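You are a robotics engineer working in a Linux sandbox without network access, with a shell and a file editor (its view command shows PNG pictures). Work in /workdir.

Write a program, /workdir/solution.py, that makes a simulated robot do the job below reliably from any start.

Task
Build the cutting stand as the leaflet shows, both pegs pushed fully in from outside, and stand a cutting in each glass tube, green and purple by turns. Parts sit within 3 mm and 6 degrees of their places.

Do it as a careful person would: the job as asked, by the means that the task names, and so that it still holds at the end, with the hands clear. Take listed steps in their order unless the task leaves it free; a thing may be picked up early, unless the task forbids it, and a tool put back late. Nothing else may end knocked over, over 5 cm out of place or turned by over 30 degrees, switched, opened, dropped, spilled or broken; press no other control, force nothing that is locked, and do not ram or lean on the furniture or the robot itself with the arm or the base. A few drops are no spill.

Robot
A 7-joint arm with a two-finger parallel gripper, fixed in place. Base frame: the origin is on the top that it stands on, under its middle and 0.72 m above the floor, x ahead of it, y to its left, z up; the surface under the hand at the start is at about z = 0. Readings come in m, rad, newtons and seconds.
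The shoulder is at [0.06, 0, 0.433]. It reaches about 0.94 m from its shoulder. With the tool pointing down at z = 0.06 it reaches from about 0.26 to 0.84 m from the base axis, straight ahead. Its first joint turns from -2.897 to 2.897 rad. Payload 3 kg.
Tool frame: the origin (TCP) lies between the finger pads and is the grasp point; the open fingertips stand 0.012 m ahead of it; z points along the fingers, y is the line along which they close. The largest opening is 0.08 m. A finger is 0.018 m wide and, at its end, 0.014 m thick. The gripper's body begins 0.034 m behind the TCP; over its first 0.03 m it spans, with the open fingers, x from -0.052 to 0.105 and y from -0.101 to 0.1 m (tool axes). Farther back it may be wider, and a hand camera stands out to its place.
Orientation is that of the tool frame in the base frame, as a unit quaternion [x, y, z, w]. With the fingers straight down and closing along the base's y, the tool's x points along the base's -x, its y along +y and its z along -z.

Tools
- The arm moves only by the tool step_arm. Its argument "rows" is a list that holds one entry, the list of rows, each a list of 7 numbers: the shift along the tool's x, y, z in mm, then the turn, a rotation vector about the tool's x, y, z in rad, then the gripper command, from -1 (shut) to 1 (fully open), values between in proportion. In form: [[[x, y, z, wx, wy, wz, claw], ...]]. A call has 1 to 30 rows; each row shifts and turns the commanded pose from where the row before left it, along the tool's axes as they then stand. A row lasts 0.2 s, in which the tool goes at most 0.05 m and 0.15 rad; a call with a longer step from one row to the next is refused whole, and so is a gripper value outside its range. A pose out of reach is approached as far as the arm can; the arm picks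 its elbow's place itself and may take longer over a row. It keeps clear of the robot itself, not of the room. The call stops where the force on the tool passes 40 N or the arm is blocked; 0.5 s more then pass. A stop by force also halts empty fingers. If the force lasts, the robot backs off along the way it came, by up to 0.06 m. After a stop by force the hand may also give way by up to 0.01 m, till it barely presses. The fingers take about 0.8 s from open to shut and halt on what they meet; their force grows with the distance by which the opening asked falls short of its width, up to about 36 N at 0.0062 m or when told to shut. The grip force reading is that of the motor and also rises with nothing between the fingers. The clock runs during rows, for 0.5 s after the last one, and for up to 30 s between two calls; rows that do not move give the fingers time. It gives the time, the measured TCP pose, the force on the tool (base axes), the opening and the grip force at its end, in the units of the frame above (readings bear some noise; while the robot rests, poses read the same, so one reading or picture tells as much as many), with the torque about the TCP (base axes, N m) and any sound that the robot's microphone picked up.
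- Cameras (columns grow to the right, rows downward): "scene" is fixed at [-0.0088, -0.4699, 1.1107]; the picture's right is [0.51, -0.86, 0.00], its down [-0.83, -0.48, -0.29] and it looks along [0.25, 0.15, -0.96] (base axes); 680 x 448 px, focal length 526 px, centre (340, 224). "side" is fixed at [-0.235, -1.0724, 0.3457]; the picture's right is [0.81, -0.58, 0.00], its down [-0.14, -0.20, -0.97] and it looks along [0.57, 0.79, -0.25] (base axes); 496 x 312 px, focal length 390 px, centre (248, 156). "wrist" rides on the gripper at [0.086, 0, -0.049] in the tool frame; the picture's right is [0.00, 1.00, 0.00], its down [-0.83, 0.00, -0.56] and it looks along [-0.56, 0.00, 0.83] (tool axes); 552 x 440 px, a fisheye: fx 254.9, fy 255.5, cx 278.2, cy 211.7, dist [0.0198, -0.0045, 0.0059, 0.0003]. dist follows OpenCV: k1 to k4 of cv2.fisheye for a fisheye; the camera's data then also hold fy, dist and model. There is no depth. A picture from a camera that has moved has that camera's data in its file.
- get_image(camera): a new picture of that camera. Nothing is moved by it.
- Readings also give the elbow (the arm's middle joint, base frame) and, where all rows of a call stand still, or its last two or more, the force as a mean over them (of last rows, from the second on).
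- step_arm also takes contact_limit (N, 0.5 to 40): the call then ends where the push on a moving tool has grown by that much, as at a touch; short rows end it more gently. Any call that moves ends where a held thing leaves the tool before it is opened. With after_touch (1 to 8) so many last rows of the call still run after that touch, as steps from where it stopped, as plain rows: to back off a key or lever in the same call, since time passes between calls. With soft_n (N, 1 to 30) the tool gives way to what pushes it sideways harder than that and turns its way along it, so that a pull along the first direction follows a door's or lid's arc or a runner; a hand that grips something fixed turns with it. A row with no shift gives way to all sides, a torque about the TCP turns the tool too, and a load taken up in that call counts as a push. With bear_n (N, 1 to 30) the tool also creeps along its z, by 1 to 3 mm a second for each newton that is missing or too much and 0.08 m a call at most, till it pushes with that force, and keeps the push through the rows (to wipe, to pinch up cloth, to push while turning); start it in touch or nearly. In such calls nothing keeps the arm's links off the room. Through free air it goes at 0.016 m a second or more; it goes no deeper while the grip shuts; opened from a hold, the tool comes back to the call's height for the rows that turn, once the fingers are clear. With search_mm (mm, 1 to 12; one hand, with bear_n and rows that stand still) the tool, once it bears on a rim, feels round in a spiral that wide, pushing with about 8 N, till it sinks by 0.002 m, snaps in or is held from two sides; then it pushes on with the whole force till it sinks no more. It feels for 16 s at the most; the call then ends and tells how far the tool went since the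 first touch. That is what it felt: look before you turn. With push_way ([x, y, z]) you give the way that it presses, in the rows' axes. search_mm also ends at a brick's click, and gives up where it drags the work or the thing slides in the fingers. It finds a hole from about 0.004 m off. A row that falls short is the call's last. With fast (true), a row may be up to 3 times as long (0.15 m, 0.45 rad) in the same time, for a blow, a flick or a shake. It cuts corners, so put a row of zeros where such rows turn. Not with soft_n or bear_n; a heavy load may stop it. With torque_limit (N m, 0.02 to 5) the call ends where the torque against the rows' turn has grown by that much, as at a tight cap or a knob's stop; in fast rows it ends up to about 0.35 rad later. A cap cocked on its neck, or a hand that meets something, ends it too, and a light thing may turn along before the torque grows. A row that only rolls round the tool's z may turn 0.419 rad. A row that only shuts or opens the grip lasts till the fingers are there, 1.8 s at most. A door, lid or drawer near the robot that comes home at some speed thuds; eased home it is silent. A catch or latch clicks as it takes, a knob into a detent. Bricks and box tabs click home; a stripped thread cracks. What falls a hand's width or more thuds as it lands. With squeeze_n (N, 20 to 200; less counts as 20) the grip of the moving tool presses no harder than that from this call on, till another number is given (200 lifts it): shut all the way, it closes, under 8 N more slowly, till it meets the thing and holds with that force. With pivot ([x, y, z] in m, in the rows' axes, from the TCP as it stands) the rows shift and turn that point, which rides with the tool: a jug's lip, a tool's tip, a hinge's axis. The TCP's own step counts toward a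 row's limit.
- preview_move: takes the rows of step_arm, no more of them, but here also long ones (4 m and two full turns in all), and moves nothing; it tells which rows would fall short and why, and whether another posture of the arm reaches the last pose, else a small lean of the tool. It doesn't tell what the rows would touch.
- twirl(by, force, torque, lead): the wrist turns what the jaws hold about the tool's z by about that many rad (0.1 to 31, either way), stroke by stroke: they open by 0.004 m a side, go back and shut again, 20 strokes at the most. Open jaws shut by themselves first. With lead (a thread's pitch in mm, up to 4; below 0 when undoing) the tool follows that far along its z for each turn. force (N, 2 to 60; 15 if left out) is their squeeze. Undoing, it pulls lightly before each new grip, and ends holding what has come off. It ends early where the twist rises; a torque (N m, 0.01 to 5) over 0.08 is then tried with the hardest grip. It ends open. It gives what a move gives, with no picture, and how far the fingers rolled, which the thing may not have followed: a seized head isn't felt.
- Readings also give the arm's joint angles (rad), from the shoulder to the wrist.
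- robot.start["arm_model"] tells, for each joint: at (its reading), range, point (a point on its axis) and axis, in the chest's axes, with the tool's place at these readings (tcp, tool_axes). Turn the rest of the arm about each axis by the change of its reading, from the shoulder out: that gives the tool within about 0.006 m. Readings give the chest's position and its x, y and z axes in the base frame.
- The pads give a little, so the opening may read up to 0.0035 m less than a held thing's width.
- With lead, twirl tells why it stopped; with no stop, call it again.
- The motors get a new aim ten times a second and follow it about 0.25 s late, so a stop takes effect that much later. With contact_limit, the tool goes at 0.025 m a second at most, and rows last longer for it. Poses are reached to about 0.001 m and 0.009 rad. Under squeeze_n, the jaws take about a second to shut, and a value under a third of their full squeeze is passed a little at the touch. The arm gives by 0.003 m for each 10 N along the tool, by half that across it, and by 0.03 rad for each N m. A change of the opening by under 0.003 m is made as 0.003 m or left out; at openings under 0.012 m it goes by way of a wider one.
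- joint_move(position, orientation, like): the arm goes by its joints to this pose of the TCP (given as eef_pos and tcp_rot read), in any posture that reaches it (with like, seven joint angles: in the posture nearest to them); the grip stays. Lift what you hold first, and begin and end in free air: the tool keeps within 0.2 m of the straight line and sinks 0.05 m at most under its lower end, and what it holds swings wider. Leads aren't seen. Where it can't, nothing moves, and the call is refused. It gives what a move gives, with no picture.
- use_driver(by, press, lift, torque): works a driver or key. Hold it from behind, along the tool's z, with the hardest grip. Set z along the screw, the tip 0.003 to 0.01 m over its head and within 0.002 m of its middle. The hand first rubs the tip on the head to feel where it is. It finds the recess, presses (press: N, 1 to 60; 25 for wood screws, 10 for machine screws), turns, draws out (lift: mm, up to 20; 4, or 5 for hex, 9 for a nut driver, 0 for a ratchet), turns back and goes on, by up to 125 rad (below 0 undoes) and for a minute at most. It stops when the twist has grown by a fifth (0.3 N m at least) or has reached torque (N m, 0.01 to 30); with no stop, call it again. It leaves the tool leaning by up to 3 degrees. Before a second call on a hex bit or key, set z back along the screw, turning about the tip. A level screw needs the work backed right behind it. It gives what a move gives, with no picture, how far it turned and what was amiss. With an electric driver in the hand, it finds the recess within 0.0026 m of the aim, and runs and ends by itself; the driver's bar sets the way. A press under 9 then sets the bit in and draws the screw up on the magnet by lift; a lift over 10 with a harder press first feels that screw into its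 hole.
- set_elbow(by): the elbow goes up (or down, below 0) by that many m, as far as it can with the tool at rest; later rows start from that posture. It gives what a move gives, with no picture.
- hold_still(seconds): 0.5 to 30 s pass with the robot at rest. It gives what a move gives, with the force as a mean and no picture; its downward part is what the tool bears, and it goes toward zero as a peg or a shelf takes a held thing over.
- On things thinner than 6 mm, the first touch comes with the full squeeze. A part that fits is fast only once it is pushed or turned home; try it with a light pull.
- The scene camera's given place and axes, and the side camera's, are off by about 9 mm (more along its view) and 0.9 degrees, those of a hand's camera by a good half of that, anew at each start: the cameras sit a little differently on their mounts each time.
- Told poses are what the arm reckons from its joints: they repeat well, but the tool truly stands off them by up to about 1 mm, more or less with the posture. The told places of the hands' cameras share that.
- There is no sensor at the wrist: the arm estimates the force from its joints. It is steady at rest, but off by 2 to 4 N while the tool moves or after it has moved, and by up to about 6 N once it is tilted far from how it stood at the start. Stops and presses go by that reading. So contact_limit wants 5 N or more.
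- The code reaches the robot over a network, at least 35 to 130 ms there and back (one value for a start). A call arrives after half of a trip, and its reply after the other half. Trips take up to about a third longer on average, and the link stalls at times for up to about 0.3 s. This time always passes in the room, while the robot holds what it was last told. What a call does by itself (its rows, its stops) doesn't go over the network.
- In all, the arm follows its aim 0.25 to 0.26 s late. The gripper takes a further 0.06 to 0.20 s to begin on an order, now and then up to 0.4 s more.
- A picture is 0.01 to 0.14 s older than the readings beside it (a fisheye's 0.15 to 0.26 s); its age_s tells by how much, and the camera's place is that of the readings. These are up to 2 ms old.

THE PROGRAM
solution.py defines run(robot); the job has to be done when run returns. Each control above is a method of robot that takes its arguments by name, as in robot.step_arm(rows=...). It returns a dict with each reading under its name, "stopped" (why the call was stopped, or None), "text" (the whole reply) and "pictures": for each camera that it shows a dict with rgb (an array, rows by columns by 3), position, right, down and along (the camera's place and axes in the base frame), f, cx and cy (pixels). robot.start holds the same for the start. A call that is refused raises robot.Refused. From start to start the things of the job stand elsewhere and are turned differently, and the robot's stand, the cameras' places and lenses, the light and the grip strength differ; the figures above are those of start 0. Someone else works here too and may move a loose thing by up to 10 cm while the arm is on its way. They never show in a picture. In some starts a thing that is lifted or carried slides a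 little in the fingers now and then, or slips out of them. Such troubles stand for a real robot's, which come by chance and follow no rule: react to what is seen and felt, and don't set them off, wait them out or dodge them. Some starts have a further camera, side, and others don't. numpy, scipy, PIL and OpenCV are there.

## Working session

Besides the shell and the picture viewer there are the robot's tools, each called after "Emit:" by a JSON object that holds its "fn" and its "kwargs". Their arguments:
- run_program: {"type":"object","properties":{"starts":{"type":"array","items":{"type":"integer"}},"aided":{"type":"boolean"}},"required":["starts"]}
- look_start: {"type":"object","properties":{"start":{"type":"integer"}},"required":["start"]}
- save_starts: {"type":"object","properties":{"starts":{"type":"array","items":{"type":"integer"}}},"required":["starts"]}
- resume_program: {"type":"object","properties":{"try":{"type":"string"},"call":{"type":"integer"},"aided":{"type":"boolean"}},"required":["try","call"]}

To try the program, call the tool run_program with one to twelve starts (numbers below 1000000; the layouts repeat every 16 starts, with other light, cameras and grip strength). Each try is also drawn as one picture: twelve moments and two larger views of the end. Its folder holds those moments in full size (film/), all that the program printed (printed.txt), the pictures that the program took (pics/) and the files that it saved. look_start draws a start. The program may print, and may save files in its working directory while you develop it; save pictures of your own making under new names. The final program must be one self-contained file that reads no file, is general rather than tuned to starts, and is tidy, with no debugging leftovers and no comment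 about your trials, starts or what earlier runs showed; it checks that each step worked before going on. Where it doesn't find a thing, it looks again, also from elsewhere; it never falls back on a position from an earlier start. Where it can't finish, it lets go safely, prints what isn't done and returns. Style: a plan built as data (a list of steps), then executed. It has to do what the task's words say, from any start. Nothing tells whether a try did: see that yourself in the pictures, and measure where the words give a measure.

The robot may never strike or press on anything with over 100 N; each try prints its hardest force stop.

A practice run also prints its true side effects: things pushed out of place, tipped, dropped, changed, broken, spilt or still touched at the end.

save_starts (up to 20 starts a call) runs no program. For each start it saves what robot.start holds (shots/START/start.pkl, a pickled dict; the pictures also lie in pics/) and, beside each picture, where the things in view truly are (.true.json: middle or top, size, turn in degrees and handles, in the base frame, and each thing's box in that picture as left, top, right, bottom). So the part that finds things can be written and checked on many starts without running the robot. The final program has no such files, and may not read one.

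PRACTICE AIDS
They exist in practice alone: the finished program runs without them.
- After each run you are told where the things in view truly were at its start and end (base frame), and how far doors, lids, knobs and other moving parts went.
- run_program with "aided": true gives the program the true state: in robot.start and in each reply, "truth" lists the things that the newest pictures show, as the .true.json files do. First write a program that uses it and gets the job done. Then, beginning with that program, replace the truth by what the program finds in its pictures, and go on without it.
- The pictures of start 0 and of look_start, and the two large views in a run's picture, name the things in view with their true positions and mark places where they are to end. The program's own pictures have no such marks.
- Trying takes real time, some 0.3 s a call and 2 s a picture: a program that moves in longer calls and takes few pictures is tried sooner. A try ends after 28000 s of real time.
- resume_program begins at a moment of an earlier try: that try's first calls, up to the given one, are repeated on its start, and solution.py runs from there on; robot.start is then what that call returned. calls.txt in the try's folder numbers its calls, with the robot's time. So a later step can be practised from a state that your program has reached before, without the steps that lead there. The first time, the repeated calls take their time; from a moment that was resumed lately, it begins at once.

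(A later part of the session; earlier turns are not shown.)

Emit:
{"fn": "resume_program", "kwargs": {"try": "073_start30038", "call": 503}}

```text
start 30038: the program ran to its end; ended at 883 s after 2 calls; force stops 0; side effects: cs cutting2 broken; cs cutting2 is still touched; cuttings leaflet is still touched; picture: runs/075_start30038/film.png
truly, at the start (base frame, m): cutting stand base middle [0.314, 0.353, 0.011], turned 82.0 degrees; stand end middle [0.196, 0.102, 0.067], turned 94.0 degrees; cross peg middle [0.392, 0.113, 0.015], turned -57.0 degrees; stand end middle [0.275, 0.107, 0.067], turned 94.0 degrees; cross peg middle [0.347, 0.11, 0.015], turned -57.0 degrees; lower rail middle [0.286, 0.017, 0.02], turned -176.0 degrees; top rail middle [0.291, -0.07, 0.02], turned -176.0 degrees; glass tube middle [0.338, 0.603, 0.066], turned 91.0 degrees; mint cutting middle [0.192, 0.564, 0.013], turned 66.0 degrees; glass tube middle [0.337, 0.653, 0.066], turned 91.0 degrees; inch plant cutting middle [0.269, 0.783, 0.012], turned -165.0 degrees; glass tube middle [0.336, 0.703, 0.066], turned 91.0 degrees; mint cutting middle [0.071, 0.669, 0.013], turned -105.0 degrees; glass tube middle [0.335, 0.753, 0.066], turned 91.0 degrees; inch plant cutting middle [0.131, 0.83, 0.008], turned -52.0 degrees; glass tube middle [0.334, 0.803, 0.066], turned 91.0 degrees
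truly, at the end (base frame, m): cutting stand base middle [0.43, 0.287, 0.042], turned 50.0 degrees; stand end middle [0.4, 0.157, 0.038], turned 49.0 degrees; stand end middle [0.555, 0.335, 0.033], turned 49.0 degrees; cross peg middle [0.588, 0.309, 0.027], turned 139.0 degrees; lower rail middle [0.474, 0.249, 0.036], turned -130.0 degrees; top rail middle [0.5, 0.226, 0.033], turned -131.0 degrees; glass tube middle [0.533, 0.252, 0.029], turned -155.0 degrees; mint cutting middle [0.26, 0.555, 0.012], turned 48.0 degrees; glass tube middle [0.554, 0.286, 0.029], turned 74.0 degrees; inch plant cutting middle [0.265, 0.372, 0.01], turned 166.0 degrees; glass tube middle [0.495, 0.231, 0.032], turned -110.0 degrees; mint cutting middle [0.492, 0.286, 0.319], turned 122.0 degrees; glass tube middle [0.467, 0.203, 0.034], turned 46.0 degrees; inch plant cutting middle [0.131, 0.83, 0.008], turned -52.0 degrees; glass tube middle [0.441, 0.172, 0.035], turned 46.0 degrees; mint cutting middle [0.577, 0.264, 0.021], turned 61.0 degrees
time_s: 882.8
eef_pos: [0.5259, 0.3095, 0.3365]
tcp_rot: [-0.294, 0.956, -0.004, -0.006]
force: [-0.1, -0.3, -0.7]
ft_torque: [-0.13, 0.03, 0.15]
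width: 0.0034
grasp_force: 4.1
joint angles: [0.565, 0.152, 0.023, 2.129, -0.01, 0.873, -0.002]
elbow: [0.1682, 0.071, 0.7329]
chest position: [0.0001, -0.0002, 0.4327]
chest axes: [[1.0, 0.0, 0.0], [0.0, 1.0, 0.0], [0.0, 0.0, 1.0]]
```

```bash
cd /workdir && cat build.sh && ./build.sh final && wc solution.py && cat src/30_reach.py
```

```text
#!/bin/bash
cd /workdir
if [ "$1" = final ]; then cat src/*.py | grep -v '# dev$' > solution.py; else cat src/*.py devtail.py > solution.py; fi
[ -n "$2" ] && cat $2 >> solution.py
python -c "import ast;ast.parse(open('solution.py').read())" && wc -l solution.py
2874 solution.py
  2874  19325 150630 solution.py


# ---------------------------------------------------------------- the arm's geometry

SHOULDER = np.array([0.06, 0.0, 0.433])
UPPER_ARM, FOREARM = np.array([0.0825, 0, 0.316]), np.array([-0.0825, 0, 0.384])
WRIST_OFFSET, HAND_LENGTH = 0.088, 0.207
Q_LOW = np.array([-2.862, -1.727, -2.862, 0.105, -2.862, -0.575, -3.647])
Q_HIGH = np.array([2.862, 1.727, 2.862, 3.036, 2.862, 3.124, 2.076])
# Balls that cover the links: link, place in its axes, radius (mm).
BALLS = np.array([
    [0, 0, 0, -170, 62], [0, 0, -25, -100, 66], [0, 0, -62, -30, 66], [0, 0, -66, 0, 64],
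    [1, 0, 66, 0, 64], [1, 0, 62, 30, 66], [1, 0, 25, 100, 66], [1, 0, 0, 160, 62],
    [2, -82, 0, -100, 62], [2, -50, 25, -55, 64], [2, 0, 56, 0, 58],
    [3, 0, -56, 0, 58], [3, -50, -25, 55, 64], [3, -82, 0, 100, 62],
    [4, 0, 0, -235, 60], [4, 0, 42, -185, 54], [4, 0, 76, -135, 40], [4, 0, 84, -85, 40], [4, 0, 76, -40, 46],
    [4, 0, 70, 0, 54],
    [5, 0, 5, 0, 56], [5, -44, 0, -5, 58], [5, -88, 0, -10, 54], [5, -88, 0, 40, 50]])
BALL_LINK, BALL_AT, BALL_RADIUS = BALLS[:, 0], BALLS[:, 1:4] * MM, BALLS[:, 4] * MM


def about(axis, angle):
    """Rotation matrices about one of the three axes."""
    R = np.zeros(np.shape(angle) + (3, 3))
    i, j = (axis + 1) % 3, (axis + 2) % 3
    R[..., axis, axis] = 1
    R[..., i, i] = R[..., j, j] = np.cos(angle)
    R[..., j, i], R[..., i, j] = np.sin(angle), -np.sin(angle)
    return R


def wrap(angle, middle=0.0):
    return (angle - middle + np.pi) % (2 * np.pi) - np.pi + middle


def forward(q):
    """The tool's pose and the middles of the balls, for a stack of postures."""
    turns = [about(2, q[..., 0])]
    for joint in range(1, 7):
        turns.append(turns[-1] @ about(1 if joint % 2 else 2, q[..., joint]))
    elbow = SHOULDER + turns[2] @ UPPER_ARM
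    wrist = elbow + turns[3] @ FOREARM
    tool = pose(wrist - WRIST_OFFSET * turns[5][..., 0] + HAND_LENGTH * turns[6][..., 2])
    tool[..., :3, :3] = turns[6]
    origins = [SHOULDER, SHOULDER, elbow, elbow, wrist, wrist]
    return tool, np.stack([origins[link] + turns[link] @ at for link, at in zip(BALL_LINK, BALL_AT)], -2)


def postures(T, last=np.linspace(Q_LOW[6] + 0.02, Q_HIGH[6] - 0.02, 100)):
    """The postures that reach a pose of the tool, at these angles of the last joint."""
    R6 = T[:3, :3] @ about(2, -last)
    span = T[:3, 3] - HAND_LENGTH * T[:3, 2] + WRIST_OFFSET * R6[..., 0] - SHOULDER
    a, b = np.linalg.norm(UPPER_ARM), np.linalg.norm(FOREARM)
    straight = np.arctan2(UPPER_ARM[0], UPPER_ARM[2]) - np.arctan2(FOREARM[0], FOREARM[2])
    found = []
    with np.errstate(invalid="ignore"):
        q4 = straight + np.arccos(((span ** 2).sum(-1) - a * a - b * b) / (2 * a * b))
        span4 = UPPER_ARM @ about(1, q4) + FOREARM
        span6 = np.einsum("nji,nj->ni", R6, span)
        swing = np.arccos(span4[:, 2] / np.hypot(span6[:, 0], span6[:, 2]))
        for side in (1, -1):
            q6 = wrap(np.arctan2(-span6[:, 0], span6[:, 2]) + side * swing, 1.27)
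            span5 = np.einsum("nij,nj->ni", about(1, q6), span6)
            q5 = wrap(np.arctan2(span4[:, 1], span4[:, 0]) - np.arctan2(span5[:, 1], span5[:, 0]))
            R3 = R6 @ about(1, -q6) @ about(2, -q5) @ about(1, -q4)
            for lean in (1, -1):
                q1 = np.arctan2(lean * R3[:, 1, 2], lean * R3[:, 0, 2])
                q3 = np.arctan2(lean * R3[:, 2, 1], -lean * R3[:, 2, 0])
                found.append(np.stack([q1, lean * np.arccos(R3[:, 2, 2].clip(-1, 1)), q3, q4, q5, q6, last], -1))
        q = np.concatenate(found)
        return q[((q > Q_LOW) & (q < Q_HIGH)).all(-1)]


def strain(q):
    """How awkward postures are: near a joint's limit, stretched out, or twisted away from elbow-up."""
    spare = np.minimum(q - Q_LOW, Q_HIGH - q)
    spare[..., 3] = np.minimum(3 * (Q_HIGH[3] - q[..., 3]), q[..., 3] - 0.6)
    return (8 * (np.maximum(0.4 - spare, 0) ** 2).sum(-1) + 0.25 * q[..., 2] ** 2 + 0.12 * q[..., 4] ** 2
            + 0.4 * np.maximum(np.abs(q[..., 0]) - 2.0, 0))


def follow(q, poses):
    """The posture q and those that follow it along these poses; None where the arm can't go on smoothly."""
    path = [q]
    for T in poses:
        options = postures(T, q[6] + np.linspace(-0.5, 0.5, 41))
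        jump = np.linalg.norm(options - q, axis=-1)
        if not len(options) or jump.min() > 0.9:
            return None
        q = options[np.argmin(jump + 0.3 * strain(options))]
        path.append(q)


def spare_reach(poses):
    """By how much poses are within reach, by a quick test that passes all that the arm can reach, and some more."""
    span = poses[..., :3, 3] - HAND_LENGTH * poses[..., :3, 2] - SHOULDER
    along = (span * poses[..., :3, 2]).sum(-1)
    across = np.sqrt(np.maximum((span ** 2).sum(-1) - along ** 2, 0))
    return np.minimum(0.718 - np.hypot(along, across - WRIST_OFFSET), np.hypot(along, across + WRIST_OFFSET) - 0.22)


def line_up(corners, shift=0.012, turn=0.1):
    """Poses close together along the straight ways from each of these poses to the next."""
    poses = [corners[0][None]]
    for A, B in zip(corners, corners[1:]):
        distance, angle = gap(A, B)
        count = int(np.ceil(max(distance / shift, angle / turn, 1e-6)))
        poses.append(blend(A, B, np.arange(1, count + 1) / count))
    return np.concatenate(poses)


# ---------------------------------------------------------------- free room

FAR = 0.03      # gaps are measured up to this
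ARM_MARGIN, SWING_MARGIN = 0.012, 0.025
CHANCE = np.random.default_rng(0)       # for the stops on a way round things
LEAST_GAP = {"mounting": 3.0, "leaflet": 4.0, "counter": 8.0, "cutting": -9.0}     # mm; leaves may be brushed


def placed(poses, shape):
    """Middles, axes and half sizes of a shape's blocks at each of these poses."""
    blocks = np.array(shape.blocks)
    middle = np.einsum("kij,mj->kmi", poses[:, :3, :3], blocks[:, :3]) + poses[:, None, :3, 3]
    return (middle.reshape(-1, 3), np.repeat(poses[:, :3, :3], len(blocks), 0), np.tile(blocks[:, 3:], (len(poses), 1)))


def block_gaps(a, b):
    """At least how far blocks are apart, pair by pair, by their separating axes."""
    (middle_a, axes_a, half_a), (middle_b, axes_b, half_b) = a, b
    R = axes_a.transpose(0, 2, 1) @ axes_b
    t = np.einsum("nki,nk->ni", axes_a, middle_b - middle_a)
    size, i, j = np.abs(R), [1, 2, 0], [2, 0, 1]
    faces_a = np.abs(t) - half_a - np.einsum("nij,nj->ni", size, half_b)
    faces_b = np.abs(np.einsum("nij,ni->nj", R, t)) - half_b - np.einsum("nij,ni->nj", size, half_a)
    crossed = (np.abs(t[:, j, None] * R[:, i] - t[:, i, None] * R[:, j])
               - half_a[:, i, None] * size[:, j] - half_a[:, j, None] * size[:, i]
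               - half_b[:, None, i] * size[:, :, j] - half_b[:, None, j] * size[:, :, i])
    sine = np.sqrt(np.maximum(1 - R ** 2, 1e-9))
    crossed = np.where(sine > 0.05, crossed / sine, -1).reshape(-1, 9)
    return np.hstack([faces_a, faces_b, crossed]).max(1)


def ball_gaps(middles, radii, blocks):
    """Gaps between balls (..., balls, 3) and blocks, as (..., balls, blocks)."""
    centre, axes, half = blocks
    off = np.abs(np.einsum("...nk,nki->...ni", middles[..., None, :] - centre, axes)) - half
    return np.linalg.norm(np.maximum(off, 0), axis=-1) - radii[:, None]


class Room:
    """The blocks of these bodies, to be kept clear of."""

    def __init__(self, bodies):
        parts = [placed(body.at()[None], body.shape) for body in bodies]
        self.blocks = tuple(np.concatenate(column) for column in zip(*parts))
        self.extent = np.einsum("nij,nj->ni", np.abs(self.blocks[1]), self.blocks[2])
        self.kinds = np.array([body.kind for body in bodies for _ in body.shape.blocks])
        self.least = np.array([LEAST_GAP.get(kind, 0.7) * MM for kind in self.kinds])

    def gaps(self, poses, shape, far=FAR):
        """For a shape at each of these poses, the gap to each block of the room, up to far."""
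        middle, axes, half = placed(poses, shape)
        extent = np.einsum("nij,nj->ni", np.abs(axes), half) + far
        near = np.ones((len(middle), len(self.extent)), bool)
        for axis in range(3):
            near &= np.abs(middle[:, axis, None] - self.blocks[0][:, axis]) < extent[:, axis, None] + self.extent[:, axis]
        mine, theirs = np.nonzero(near)
        gaps = np.full(near.shape, far)
        gaps[mine, theirs] = block_gaps((middle[mine], axes[mine], half[mine]), [c[theirs] for c in self.blocks])
        return gaps.reshape(len(poses), -1, len(self.extent)).min(1).clip(None, far)

    def tightness(self, poses, shape, exempt=None):
        """A cost for each pose that grows as the shape comes near to blocks, and is infinite where it's too near.

        exempt gives for each block a gap that is accepted as it is.
        """
        chunks = np.array_split(poses, len(poses) // 800 + 1)
        gaps = np.concatenate([self.gaps(chunk, shape, 0.016) for chunk in chunks if len(chunk)] or [self.least[None][:0]])
        if exempt is not None:
            gaps[gaps >= exempt] = FAR
        cost = np.where(self.kinds == "cutting", 0.5 - gaps / 0.008, 1 - (gaps - self.least) / 0.007).clip(0) ** 2
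        return np.where((gaps < self.least).any(1), np.inf, cost.sum(1))

    def gap(self, poses, shape):
        return self.gaps(poses, shape).min(1)

    def arm_gap(self, q, loads):
        """For a stack of postures, the least gap round the arm's links: to the room, to each other and to the loads.

        loads lists the shapes that go with the tool, each with its pose in the tool's axes.
        """
        tool, balls = forward(q)
        column, inner, outer, wrist = BALL_LINK <= 1, BALL_LINK <= 2, BALL_LINK >= 2, BALL_LINK >= 4
        apart = np.linalg.norm(balls[:, column, None] - balls[:, None, wrist], axis=-1)
        least = (apart - BALL_RADIUS[column, None] - BALL_RADIUS[wrist]).min((1, 2)) + 0.01
        tall = self.blocks[0][:, 2] + self.extent[:, 2] > balls[:, outer, 2].min() - BALL_RADIUS.max() - FAR
        gaps = ball_gaps(balls[:, outer], BALL_RADIUS[outer], [c[tall] for c in self.blocks])
        least = np.minimum(least, gaps.min((1, 2), initial=FAR))
        for shape, T in loads:
            back = inv(tool @ T)
            local = np.einsum("kij,knj->kni", back[:, :3, :3], balls[:, inner]) + back[:, None, :3, 3]
            least = np.minimum(least, ball_gaps(local, BALL_RADIUS[inner], placed(np.eye(4)[None], shape)).min((1, 2)))
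        return least

    def load_gap(self, tools, loads):
        return np.min([self.gap(tools @ T, shape) for shape, T in loads], 0)

    def posture_gap(self, q, loads):
        return np.minimum(self.load_gap(forward(q)[0], loads), self.arm_gap(q, loads))

    def posture_path(self, corners, loads, near=None):
        """The easiest postures along these poses of the tool that keep clear, with their cost; or (inf, None)."""
        options = postures(corners[0])
        cost = strain(options) + (0 if near is None else 0.12 * np.abs(options - near).sum(-1))
        options, cost = options[np.argsort(cost)], np.sort(cost)
        poses = line_up(corners, 0.05, 0.3)[1:]
        for _ in range(6):
            if not len(options):
                break
            if self.arm_gap(options[:1], loads)[0] > ARM_MARGIN:
                path = follow(options[0], poses)
                if path is not None and self.arm_gap(path, loads).min() > ARM_MARGIN:
                    return cost[0] - strain(path[0]) + strain(path).max(), path
            other = np.abs(options - options[0]).max(-1) > 0.5
            options, cost = options[other], cost[other]
        return np.inf, None

    def swing_clear(self, a, b, loads):
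        """Whether the arm can go straight by its joints from one posture to another."""
        q = np.linspace(a, b, int(np.abs(b - a).max() / 0.035) + 3)
        places = forward(q)[0][:, :3, 3]
        share = np.clip((places - places[0]) @ unit(places[-1] - places[0]), 0, np.linalg.norm(places[-1] - places[0]))
        stray = np.linalg.norm(places - places[0] - share[:, None] * unit(places[-1] - places[0]), axis=-1)
        if stray.max() > 0.17 or places[:, 2].min() < places[[0, -1], 2].min() - 0.035:
            return False
        gaps, gone = self.posture_gap(q, loads), np.abs(q - a).max(-1)
        leeway = np.minimum(gaps[0] + 0.05 * gone, gaps[-1] + 0.05 * gone[::-1]) - 0.002
        return bool((gaps >= np.minimum(SWING_MARGIN, leeway)).all())

    def exits(self, q, loads):
        """Postures in freer air, near and far, that the tool reaches from this one on a straight line."""
        tool, found = forward(q)[0], []
        ways = [EZ, -tool[:3, 2]] + [unit(up * EZ + heading(turn * DEG)) for up in (2, 0.6) for turn in range(0, 360, 45)]
        lines = pose(np.arange(27)[:, None] * 0.01 * np.array(ways)[:, None]) @ tool
        gaps = self.load_gap(lines.reshape(-1, 4, 4), loads).reshape(len(ways), -1)
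        for length in (6, 15, 26):
            least = gaps[:, :length + 1].min(1)
            cost = np.array(ways) @ -EZ - 150 * gaps[:, length] - 60 * least
            for index in np.argsort(cost):
                path = follow(q, lines[index, length % 5 + 5:length + 1:5]) if least[index] > min(gaps[0, 0] - MM, 0.005) else None
                if path is not None and self.arm_gap(path[1:], loads).min() > ARM_MARGIN:
                    found.append(path[-1])
                    break
        return found

    def shortest(self, first, stops, last, loads, barred):
        """The shortest way by these stops from the first of the first postures to the last of the last; or None."""
        nodes, queue, reached = [*first, *stops, *last], [(0.0, 0, 0, False, [])], set()
        while queue:
            length, i, j, straight, legs = heapq.heappop(queue)
            if j in reached or any(np.abs(np.array([nodes[i], nodes[j]]) - leg).max() < 0.1 for leg in barred if j):
                continue
            if j and not straight and not self.swing_clear(nodes[i], nodes[j], loads):
                continue
            reached.add(j)
            if j == len(nodes) - 1:
                return [(nodes[k], straight) for k, straight in legs]
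            for k in set(range(len(nodes))) - reached:
                tight = j == 0 and k < len(first) or k == len(nodes) - 1 and j >= len(nodes) - len(last)
                for straight in {False, tight}:
                    cost = np.abs(nodes[k] - nodes[j]).max() * (1 + 4 * straight) + 0.5 + 2 * straight
                    heapq.heappush(queue, (length + cost, j, k, straight, legs + [(k, straight)]))
        return None

    def route(self, start, goal, loads, barred):
        """A short way from one posture to another that has none of the barred legs; None if there is none.

        Each leg is a posture, and whether it takes a careful straight move of the tool, as in a tight spot.
        """
        legs = self.shortest([start], [], [goal], loads, barred)
        if legs:
            return legs
        first, last = [start] + self.exits(start, loads), self.exits(goal, loads) + [goal]
        hubs = [np.array([np.arctan2(*(forward(q)[0][:3, 3] - SHOULDER)[1::-1]).clip(-2.6, 2.6), -0.2, 0, 2.15, 0, 1.19, q[6]])
                for q in (start, goal)]
        known = np.array(first + hubs + last)
        stops = np.array(hubs + [(a + b) / 2 for a in first[-2:] for b in last[-3:-1]])
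        for count in (0, 80, 400, 800):
            a, b = known[CHANCE.integers(len(known), size=(2, count))]
            more = a + CHANCE.uniform(size=(count, 1)) ** 2 * (b - a) + CHANCE.normal(scale=0.3, size=(count, 7))
            stops = np.concatenate([stops, more.clip(Q_LOW + 0.1, Q_HIGH - 0.1)])
            legs = self.shortest(first, stops[self.posture_gap(stops, loads) >= SWING_MARGIN], last, loads, barred)
            if legs:
                return legs
        return None
```

```bash
cd /workdir && cat src/40_arm.py && cat src/70_bench.py
```

```text
# ---------------------------------------------------------------- driving the arm

WIDEST = 0.08
ROW_TIME = 0.2


class Arm:
    """The robot's controls, in terms of poses in the base frame."""

    def __init__(self, robot):
        self.robot = robot
        self.mishaps = (Trouble, robot.Refused, ValueError, LookupError)       # what may end a step early
        self.hand = Body("hand", None)
        self.mounts = collections.defaultdict(Mount)
        self._note(robot.start)
        self.aim = self.T       # the commanded pose, from which the next rows go on
        self.opening = min(self.width, WIDEST)
        self.first = {name: self._view(name, picture) for name, picture in robot.start["pictures"].items()}
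        self.at_rest = True

    @property
    def T(self):
        return self.hand.T

    def _note(self, reply):
        self.hand.T = pose(reply["eef_pos"])
        self.hand.T[:3, :3] = Rotation.from_quat(reply["tcp_rot"]).as_matrix()
        self.q, self.stopped = np.array(reply["joint angles"], float), reply.get("stopped")
        self.width, self.squeeze = reply["width"], reply["grasp_force"]
        self.force = np.array(reply["force"], float)  # dev
        self.hand.shape = hand_shape(round(self.width, 3))
        self.at_rest = False

    def _view(self, camera, picture):
        return View(picture, self.mounts[camera], self.T, round(self.width, 3))

    def _send(self, moves, **options):
        claw = float(np.clip(2 * self.opening / WIDEST - 1, -1, 1))
        rows = [[float(v) for v in move * [1e3, 1e3, 1e3, 1, 1, 1]] + [claw] for move in moves]
        self._note(self.robot.step_arm(rows=[rows], **options))

    def _arrived(self, aim):
        """Notes the commanded pose, unless the tool has stayed far from it."""
        distance, angle = gap(self.T, aim)
        near = distance < 0.005 and angle < 0.04
        self.aim = aim if near else self.T
        return near

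    def glide(self, corners, speed=0.06, touch=None, rest=False, **options):
        """Goes straight from pose to pose; touch (N) ends it at a contact. Tells whether it got there."""
        way = [self.aim] + list(corners)
        poses = line_up(way, speed * ROW_TIME, 0.06)
        moves = [twist(move) for move in inv(poses[:-1]) @ poses[1:]] + [np.zeros(6)] * (2 if rest else 0)
        if touch:
            options["contact_limit"] = touch
        for some in np.array_split(np.array(moves), -(-len(moves) // 30)):
            self._send(some, **options)
            if self.stopped:
                poses = line_up(way, 0.0003, 0.003)
                self._arrived(poses[np.argmin(((poses - self.T)[:, :3] ** 2 @ [0.01, 0.01, 0.01, 1]).sum(1))])
                return False
        self.at_rest = rest
        return self._arrived(way[-1])

    def land(self, T, tip, axis, tolerances):
        """Goes to T, and comes at it anew along an axis till a tip is as near to its place as the tolerances ask.

        tip is in the tool's axes; each tolerance is a direction, divided by the miss that is allowed along it.
        """
        way = [T]
        for _ in range(8):
            self.aim = blend(self.aim, self.T, 0.4)
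            if not self.glide(way, touch=10, rest=True):
                return False
            note("      land", (carry(self.T, tip) - carry(T, tip)) @ tolerances.T)  # dev
            if np.linalg.norm(tolerances @ (carry(self.T, tip) - carry(T, tip))) < 1:
                break
            way = [moved(T, 0.002 * axis), T]
        return True

    def feel(self, way):
        """Presses the held thing along a way and feels round for a hole, till it sinks no more."""
        self._send(np.zeros((2, 6)), bear_n=8, search_mm=4, push_way=(way @ self.T[:3, :3]).tolist())
        self.aim = self.T

    def wipe(self, stroke):
        """Goes along a stroke with the fingertips bearing lightly on what is under them."""
        count = int(np.linalg.norm(stroke) / 0.003) + 1
        move = np.append(stroke @ self.T[:3, :3] / count, np.zeros(3))
        self._send([0 * move] * 4 + [move] * count, bear_n=5)
        self.aim = self.T

    def jaws(self, opening, squeeze=None):
        self.opening = min(opening, WIDEST)
        self._send(np.zeros((3, 6)), **({"squeeze_n": squeeze} if squeeze else {}))
        self.at_rest = True

    def swing(self, q):
        """Goes by its joints to this posture, in halves if the robot won't do it at once. Tells whether it got there."""
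        T = forward(q)[0]
        try:
            self._note(self.robot.joint_move(position=T[:3, 3].tolist(), like=q.tolist(),
                                             orientation=Rotation.from_matrix(T[:3, :3]).as_quat().tolist()))
        except self.robot.Refused:
            return np.abs(q - self.q).max() > 0.6 and self.swing((self.q + q) / 2) and self.swing(q)
        self._arrived(T)
        return not self.stopped

    def look(self, camera="wrist"):
        if not self.at_rest:
            self._send(np.zeros((1, 6)))
            self.at_rest = True
        view = self._view(camera, self.robot.get_image(camera=camera)["pictures"][camera])
        self.hand.T = view.tool
        return view


# ---------------------------------------------------------------- what stands where

FLAT = spread([8, 8, 0.8], [0.25, 0.25, 4])     # a thing that lies on the table, its place roughly known
MOUNT_SPREAD = spread([5, 5, 9], 0.8)
GOOD_MATCH = 0.74
Sighting = collections.namedtuple("Sighting", "quality view body T points pixels")
CUTTINGS = {"green": 3, "purple": 2}
BOARD_AREA = ((-190, 190), (-40, 300), 20)      # mm; where the cuttings are looked for first
# The ways in which a kind of part may rest on a level surface.
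RESTS = {"end": [spot(0, 0, TENON), spot(0, 0, 5.9) @ pose(turn=np.pi / 2 * EY)], "rail": [spot(0, 0, RAIL_THICK / 2)],
         "peg": [spot(0, 0, 6.9)], "tube": [np.eye(4), spot(0, 0, TUBE_RADIUS) @ pose(turn=np.pi / 2 * EY)]}


def in_axes(T, wide):
    """A spread, as seen from the axes T."""
    return np.sqrt(wide.reshape(2, 3) ** 2 @ T[:3, :3] ** 2).ravel()


def middle_of(body):
    return placed(body.at()[None], body.shape)[0].mean(0)


class Bench:
    """The things on the table as far as they are known, and ways to look at them and to get about among them."""

    def __init__(self, arm):
        self.arm = arm
        self.table, self.mounting = Body("table", table_shape()), Body("mounting", mounting_shape())
        self.bodies = [self.table, self.mounting]
        self.board, self.tray = Body("board", board_shape()), Body("tray", tray_shape())
        self.base, self.leaflet = Body("base", base_shape()), Body("leaflet", leaflet_shape())
        self.parts = [Body("lower rail", rail_shape(40.6), spot(0, 0, 20), self.tray, "rail"),
                      Body("top rail", rail_shape(28.8), spot(0, 87, 20), self.tray, "rail")]
        self.parts += [Body("end", end_shape(), spot(x, -90, 26, 90), self.tray) for x in (5, 85)]
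        self.parts += [Body("peg", peg_shape(), spot(x, -92.5, 15, 90), self.tray) for x in (-112, -67)]
        self.parts += [Body("tube", tube_shape(), spot(x, 0, SHEET), self.board) for x in RACK_HOLES]
        self.counter = Body("counter", counter_shape(), parent=self.board)
        self.rests = {self.board: np.eye(4), self.tray: np.eye(4), self.base: spot(0, 0, BASE_TOP), self.leaflet: LEAFLET_LEAN}
        self.sightings = []
        self.tried = []         # poses of the tool at which taking a part has failed
        self.haunts = {}        # for each lost thing, a block round the place where it may be

    def group(self, body):
        """A body with all that ride on it."""
        return [body] + [b for b in self.parts if b is not body and body in b.chain()]

    def held(self):
        return [body for body in self.bodies if body.parent is self.arm.hand]

    def room(self, without=()):
        return Room([body for body in self.bodies if body.parent is not self.arm.hand and body not in without])

    def loads(self):
        return [(self.arm.hand.shape, np.eye(4))] + [(body.shape, body.T) for body in self.held()]

    def air(self):
        """The room for quick moves: it also spares the places where lost things may be."""
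        return Room([body for body in self.bodies if body.parent is not self.arm.hand] + list(self.haunts.values()))

    def go(self, q):
        """Takes the arm to a posture through free air."""
        arm, barred = self.arm, []
        for _ in range(6):
            route = self.air().route(arm.q, q, self.loads(), barred)
            if route is None:
                break
            for stop, straight in route:
                start = arm.q
                if not (arm.glide([forward(stop)[0]], touch=12) if straight else arm.swing(stop)):
                    break
            else:
                return
            if arm.stopped and self.held() and arm.width < arm.opening + 0.0007:
                raise Trouble("the part in the hand was lost on the way")
            if arm.stopped:
                arm.glide([forward((arm.q + start) / 2)[0]], touch=15)
                raise Trouble("the arm met something on its way")
            barred.append(np.array([start, stop]))
        raise Trouble("no free way for the arm")

    def vantage(self, points, distance, taken=(), floor=0.0, steep=1.0, facing=None, stem=None):
        """A posture from which the hand's camera sees these points, from another side than the views taken.

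        floor is the tool's least height; facing is the normal of a plane that shouldn't be seen edge-on; stem is the
        direction of a line that is best seen square-on.
        """
        centre, lens = points.mean(0), self.arm.first["wrist"]
        sides = [EZ] + [np.cos(up * DEG) * heading(round_ * DEG) + np.sin(up * DEG) * EZ
                        for up in (75, 60, 45, 30) for round_ in range(0, 360, 30)]
        options = list(itertools.product(sides, (1, 0.75, 1.35), np.arange(8) * 45 * DEG))
        side, scale, roll = (np.array(column) for column in zip(*options))
        cameras = np.array([frame(centre + s * k * distance, -s, np.cross(s, EX + 0.01 * EY)) for s, k, _ in options])
        tools = cameras @ turned(roll) @ inv(CAMERA)
        cost = 2 * np.abs(np.log(scale)) + steep * np.arccos(side[:, 2]) ** 2
        if facing is not None:
            cost += 5 * (np.abs(side @ facing) < 0.24)
        for view in taken:
            cost += 3 * np.exp((side @ unit(view.eye - centre) - 1) / 0.12) + 0.3 * tools[:, :3, 0] @ view.tool[:3, 0]
        if stem is not None:
            cost += 4 * (side @ stem) ** 2
            for view in taken:
                cost += 4 * (unit(np.cross(side, stem)) @ unit(np.cross(view.eye - centre, stem))) ** 4
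        room, loads = self.air(), self.loads()
        able = np.nonzero((spare_reach(tools) > 0) & (tools[:, 2, 3] > floor))[0]
        able = able[room.load_gap(tools[able], loads) > SWING_MARGIN]
        least, best = np.inf, None
        for index in able[np.argsort(cost[able])][:260]:
            if cost[index] > least:
                break
            total = cost[index] + 6 * (1 - lens.imagined(tools[index]).shows(points, self.bodies).mean())
            if total < least:
                effort, path = room.posture_path([tools[index]], loads, self.arm.q)
                if total + 0.6 * effort < least:
                    least, best = total + 0.6 * effort, path[0]
        if best is None:
            raise Trouble("no place to look from")
        return best

    def look_at(self, points, *wishes, **more):
        self.go(self.vantage(points, *wishes, **more))
        return self.arm.look()

    @staticmethod
    def patch(T, x, y, z):
        """A grid of points in a body's axes, given by their ranges in mm."""
        return carry(T, np.array(list(itertools.product(np.linspace(*x, 5), np.linspace(*y, 4), [z]))) * MM)

    @staticmethod
    def outline(body):
        """Points on and just over a body."""
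        corners = np.array(list(itertools.product((-1, 1), repeat=3)))
        points = np.concatenate([block[:3] + corners * (block[3:] + MM) for block in body.shape.blocks])
        if body.kind == "cutting":
            points = np.concatenate([SPINE[::2], LEAVES[::4]])
        return carry(body.at(), points)

    # ------------------------------------------------------------ the first survey

    def spy(self, body, views, centre, reach, yaws, cell, least=GOOD_MATCH):
        """Looks for a large thing with its riders in each of the views, and notes where it shows in them."""
        members = [b for b in self.group(body) if b.kind not in ("peg", "tube", "cutting")]
        others = [b for b in self.bodies if b not in members]
        place, pieces, sightings = body.T, len(body.shape.points), []
        grace = 0.08 * (body is self.base and len(members) > 3)     # much of a built stand lies in shade or behind glass
        for view in views:
            options = []
            for T in [place] + [T for _, T in scan(members, [self.rests[body]], centre, reach, yaws, [view], cell, 3)]:
                if any(gap(T, b.T)[0] < 0.17 for b in (self.board, self.tray, self.base) if b in others):
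                    continue
                body.T = T
                found = fit([view], [(body, T, spread(8, [1, 1, 4]))], others + members, (5, 3, 2))
                match = pooled({member: found[member] for member in members})
                quality = match.share * match.count / (match.count + 0.04 * pieces + 1) + grace * (T is place)
                if quality > least - grace and match.count > 0.35 * pieces:
                    points = thinned(np.concatenate([view.edges(b, others + members)[:, 2] for b in members]), 16)
                    options.append(Sighting(quality, view, body, self.levelled(body), carry(inv(body.T), points), view.project(points)))
            if options:
                sightings.append(max(options, key=lambda sighting: sighting.quality))
                place = max(sightings, key=lambda sighting: sighting.quality).T
        body.T = place
        self.sightings += sightings
        return bool(sightings)

    def levelled(self, body):
        """The pose in which a large thing would rest exactly."""
        T = turned(yaw_of(body.T)) @ self.rests[body]
        T[:2, 3] = body.T[:2, 3]
        return T

    def calibrate(self, views):
        """Sets the cameras' mounts and the large things' places so that they agree with the sightings and the views."""
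        sightings = [seen for seen in self.sightings if np.less(gap(seen.T, seen.body.T), (0.04, 15 * DEG)).all()]
        mounts = list(dict.fromkeys(seen.view.mount for seen in sightings))
        large = {body: self.levelled(body) for body in self.rests}

        def misses(x):
            for mount, (shift, turn) in zip(mounts, x[3 * len(large):].reshape(-1, 2, 3) * MOUNT_SPREAD.reshape(2, 3)):
                mount.T = pose(shift, turn)
            for (body, T), (dx, dy, yaw) in zip(large.items(), 0.03 * x.reshape(-1, 3)):
                body.T = turned(yaw) @ T
                body.T[:3, 3] = T[:3, 3] + [dx, dy, 0]
            return np.concatenate([(seen.view.project(carry(seen.body.T, seen.points)) - seen.pixels).ravel()
                                   for seen in sightings] + [x])

        misses(least_squares(misses, np.zeros(3 * len(large) + 6 * len(mounts)), loss="soft_l1", max_nfev=40).x)
        free = [(b, self.levelled(b), spread(4, 1) if b is self.leaflet else FLAT) for b in large]
        return fit(views, free + [(mount, np.eye(4), MOUNT_SPREAD) for mount in mounts], self.bodies, (4, 3, 2, 2))

    def find_layout(self):
        """Finds the board, the tray, the base and the leaflet roughly, from high above."""
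        arm, scene = self.arm, self.arm.first["scene"]
        middle = scene.on_level(scene.centre, 0)
        if arm.T[2, 3] < 0.35:
            arm.glide([moved(arm.T, (0.36 - arm.T[2, 3]) * EZ)], 0.1)
        ceiling = Body("unknown", Shape(opaque=False).solid([-2000, -2000, 0], [2000, 2000, 290]))
        ceiling.T = frame(SHOULDER * [1, 1, 0], EZ, middle - SHOULDER) @ spot(2130, 0, 0)
        self.bodies.append(ceiling)
        places = [middle + 0.25 * heading(angle * DEG) * (angle > 0) for angle in (0, 360, 120, 240, 60, 180, 300)]
        views, taken = [scene], []
        for place in places:
            taken.append(self.look_at(self.patch(pose(place), (-200, 200), (-200, 200), 0), 0.52, taken[-1:], 0.33, 3))
            views = views[len(taken) > 1:] + [taken[-1], arm.look("scene")]
            least = GOOD_MATCH - 0.02 * min(len(taken) - 1, 4)      # a blurred picture of a dark thing matches less well
            for body in (self.board, self.tray, self.base):
                if body not in self.bodies and self.spy(body, views, middle, 0.65, np.arange(120) * 3 * DEG, 0.004, least):
                    self.bodies += self.group(body)
            if self.board in self.bodies and self.leaflet not in self.bodies:
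                behind, yaws = carry(self.board.T, [-0.28, 0.25, 0]), yaw_of(self.board.T) + steps(24, 2) * DEG
                if self.spy(self.leaflet, views + taken[:-1], behind, 0.26, yaws, 0.004, least):
                    self.bodies.append(self.leaflet)
            missing = [body.name for body in self.rests if body not in self.bodies]
            if not missing:
                self.bodies[self.bodies.index(ceiling)] = self.counter
                return taken
            views = views[:1] if len(taken) == 1 else []
        raise Trouble("not found: " + ", ".join(missing))

    def survey(self):
        """Measures where everything stands, and with that how the cameras truly sit."""
        views = self.find_layout()
        tour = [(self.tray, ((-130, 130), (-110, 110), 25), 0.27, 2), (self.base, ((-135, 135), (-40, 40), 1), 0.26, 1),
                (self.board, BOARD_AREA, 0.36, 4)]
        for body, area, distance, count in tour:
            taken, facing = [], body.T[:3, 1] if body is self.board else None
            for _ in range(count):
                taken.append(self.look_at(self.patch(body.T, *area), distance, taken, 0.2, 1, facing))
                self.spy(body, taken[-1:], body.T[:3, 3], 0.13, yaw_of(body.T) + steps(30, 1.5) * DEG, 0.002)
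            views += taken
        self.calibrate(views + [self.arm.look("scene")])
        self.counter.ride(None)
        if self.base.T[:2, 0] @ self.base.T[:2, 3] < 0:
            self.base.T = self.base.T @ turned(np.pi)
        self.find_plants(views[-5:])

    def find_plants(self, views):
        """Finds the cuttings on and around the board, with further views if some don't show in these."""
        centre, racked = carry(self.board.T, [0, 0.13, 0.05]), [self.board.T @ spot(x, 115, SHEET) for x in RACK_HOLES]
        area = self.patch(self.board.T, *BOARD_AREA)
        for colour, count in CUTTINGS.items():
            found = find_cuttings(colour, views, self.bodies, centre, 0.42, racked)
            with contextlib.suppress(Trouble):
                for _ in range(3):
                    if len(found) < count:
                        views = views[1:] + [self.look_at(area, 0.4, views, 0.24, 0.5, self.board.T[:3, 1])]
                        found = max(find_cuttings(colour, views, self.bodies, centre, 0.42, racked), found, key=len)
            for cutting in found[:count]:
                self.bodies.append(cutting)
                x, y, _ = carry(inv(self.board.T), middle_of(cutting))
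                cutting.ride(self.board if max(abs(x), abs(y - 0.065)) < 0.13 else None)
            self.parts += found[:count] + [Body(f"{colour} cutting", cutting_shape(), self.board.T, None, "cutting", colour)
                                           for _ in range(count - len(found))]

    # ------------------------------------------------------------ things that have moved

    def suspect(self, body, stray):
        """Keeps quick moves away from where a thing may be: up to stray (mm) from its last place."""
        axes = turned(yaw_of(body.at()))
        points = carry(inv(axes), np.concatenate([self.outline(member) for member in self.group(body)])) / MM
        self.haunts[body] = Body("haunt", Shape().solid(points.min(0) - [stray, stray, 500], points.max(0) + [stray, stray, 0]), axes)

    def lose(self, body):
        """Notes that a thing isn't where it was thought to be."""
        if body.parent not in (self.tray, self.board):
            body.ride(None)
        gone = self.group(body)
        self.bodies = [other for other in self.bodies if other not in gone]

    def twin(self, body):
        """Whether a body stands in the place of another one of its kind."""
        return any(other.kind == body.kind and other is not body and np.linalg.norm(middle_of(other) - middle_of(body)) < 0.012
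                   for other in self.bodies)

    def spy_part(self, part, views, centre, reach):
        """Looks for a rigid part in the views; tells whether it was found. A tube may have dropped into a hole."""
        last, bodies, glass = part.T, self.bodies + [part], part.kind == "tube"
        rests = [moved(rest, level * MM * EZ) for rest in RESTS[part.kind] for level in (0, SHEET, 15, BASE_TOP)]
        yaws = np.arange(0, 360, 3 if part.kind == "rail" else 7.5) * DEG
        holes = [self.board.T @ spot(x, 0, SHEET) for x in RACK_HOLES] + [self.base.T @ spot(x, 0, -CUP_DEPTH) for x in HOLES]
        best, place = GOOD_MATCH - 0.12, None
        for T in [last] + holes * glass + [T for _, T in scan([part], rests, centre, reach, yaws, views, reach / 90, 12)]:
            part.T = T
            match = fit(views, [(part, T, in_axes(T, spread([3, 3, 4], 5)))], bodies, (6, 4, 3, 2, 2))[part]
            quality = match.share * match.count / (match.count + 0.06 * len(part.shape.points) + 2)
            if glass:
                buried = ball_gaps(middle_of(part)[None, None], np.zeros(1), self.room().blocks).min() < 0.002
                quality += np.clip(3 * veil(part, views, bodies) - 0.2, -0.4, 0.2) - buried
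            note("  candidate", part.name, round(quality, 2), match, show(part.T))  # dev
            if quality > best and not self.twin(part):
                best, place = quality, part.T
        part.T = last if place is None else place
        for T in holes[:len(RACK_HOLES)] * (glass and place is not None):
            if np.linalg.norm(middle_of(part) - carry(T, TUBE_LENGTH / 2 * MM * EZ)) < 0.012:
                part.parent, part.T = self.board, inv(self.board.T) @ T
        return place is not None

    def spy_cutting(self, cutting, views, centre, reach):
        """Looks for a cutting in the views; tells whether it was found."""
        last = cutting.T
        for found in find_cuttings(cutting.colour, views, self.bodies, centre, reach + 0.09, [last]):
            cutting.T = found.T
            if not self.twin(cutting):
                return True
        cutting.T = last
        return False

    def locate(self, body):
        """Looks for a thing where it was last, and then farther and farther from there; tells whether it was found."""
        last = middle_of(body) * [1, 1, 0]
        areas = [(last, 0.15), (last, 0.3)] + [(last + 0.33 * heading(angle * DEG), 0.2) for angle in range(0, 360, 60)]
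        for centre, reach in areas[:2] if body in self.rests else areas:
            views, area = [], self.patch(pose(centre), (-800 * reach, 800 * reach), (-800 * reach, 800 * reach), 20)
            with contextlib.suppress(Trouble):
                for _ in range(4 if body.kind == "cutting" else 2):
                    views.append(self.look_at(area, 0.14 + 0.8 * reach, views, 0.2))
            if len(views) < 2:
                continue
            if body in self.rests:
                found = self.spy(body, views, centre, reach, yaw_of(body.T) + steps(88, 2) * DEG, 0.003)
            else:
                found = (self.spy_cutting if body.kind == "cutting" else self.spy_part)(body, views, centre, reach)
            note("search", body.name, found, show(body.T))  # dev
            if found:
                return True
        return False

    def moved_along(self, part):
        """Looks whether the tray or the board that a lost part was on has moved; if not, the part counts as loose."""
        carrier, place, last = part.parent, part.T, part.parent.T
        part.ride(None)
        self.suspect(carrier, 60)
        self.locate(carrier)
        del self.haunts[carrier]
        distance, angle = gap(last, carrier.T)
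        if distance > 0.005 or angle > 2.5 * DEG:
            part.parent, part.T = carrier, place
        else:
            carrier.T = last
        return part.parent is not None

    def search(self, body):
        """Tries to find a lost thing again; tells whether it was found."""
        found = body.parent and self.moved_along(body) or self.locate(body)
        if found:
            self.haunts.pop(body, None)
            self.bodies += self.group(body)
        return found
```

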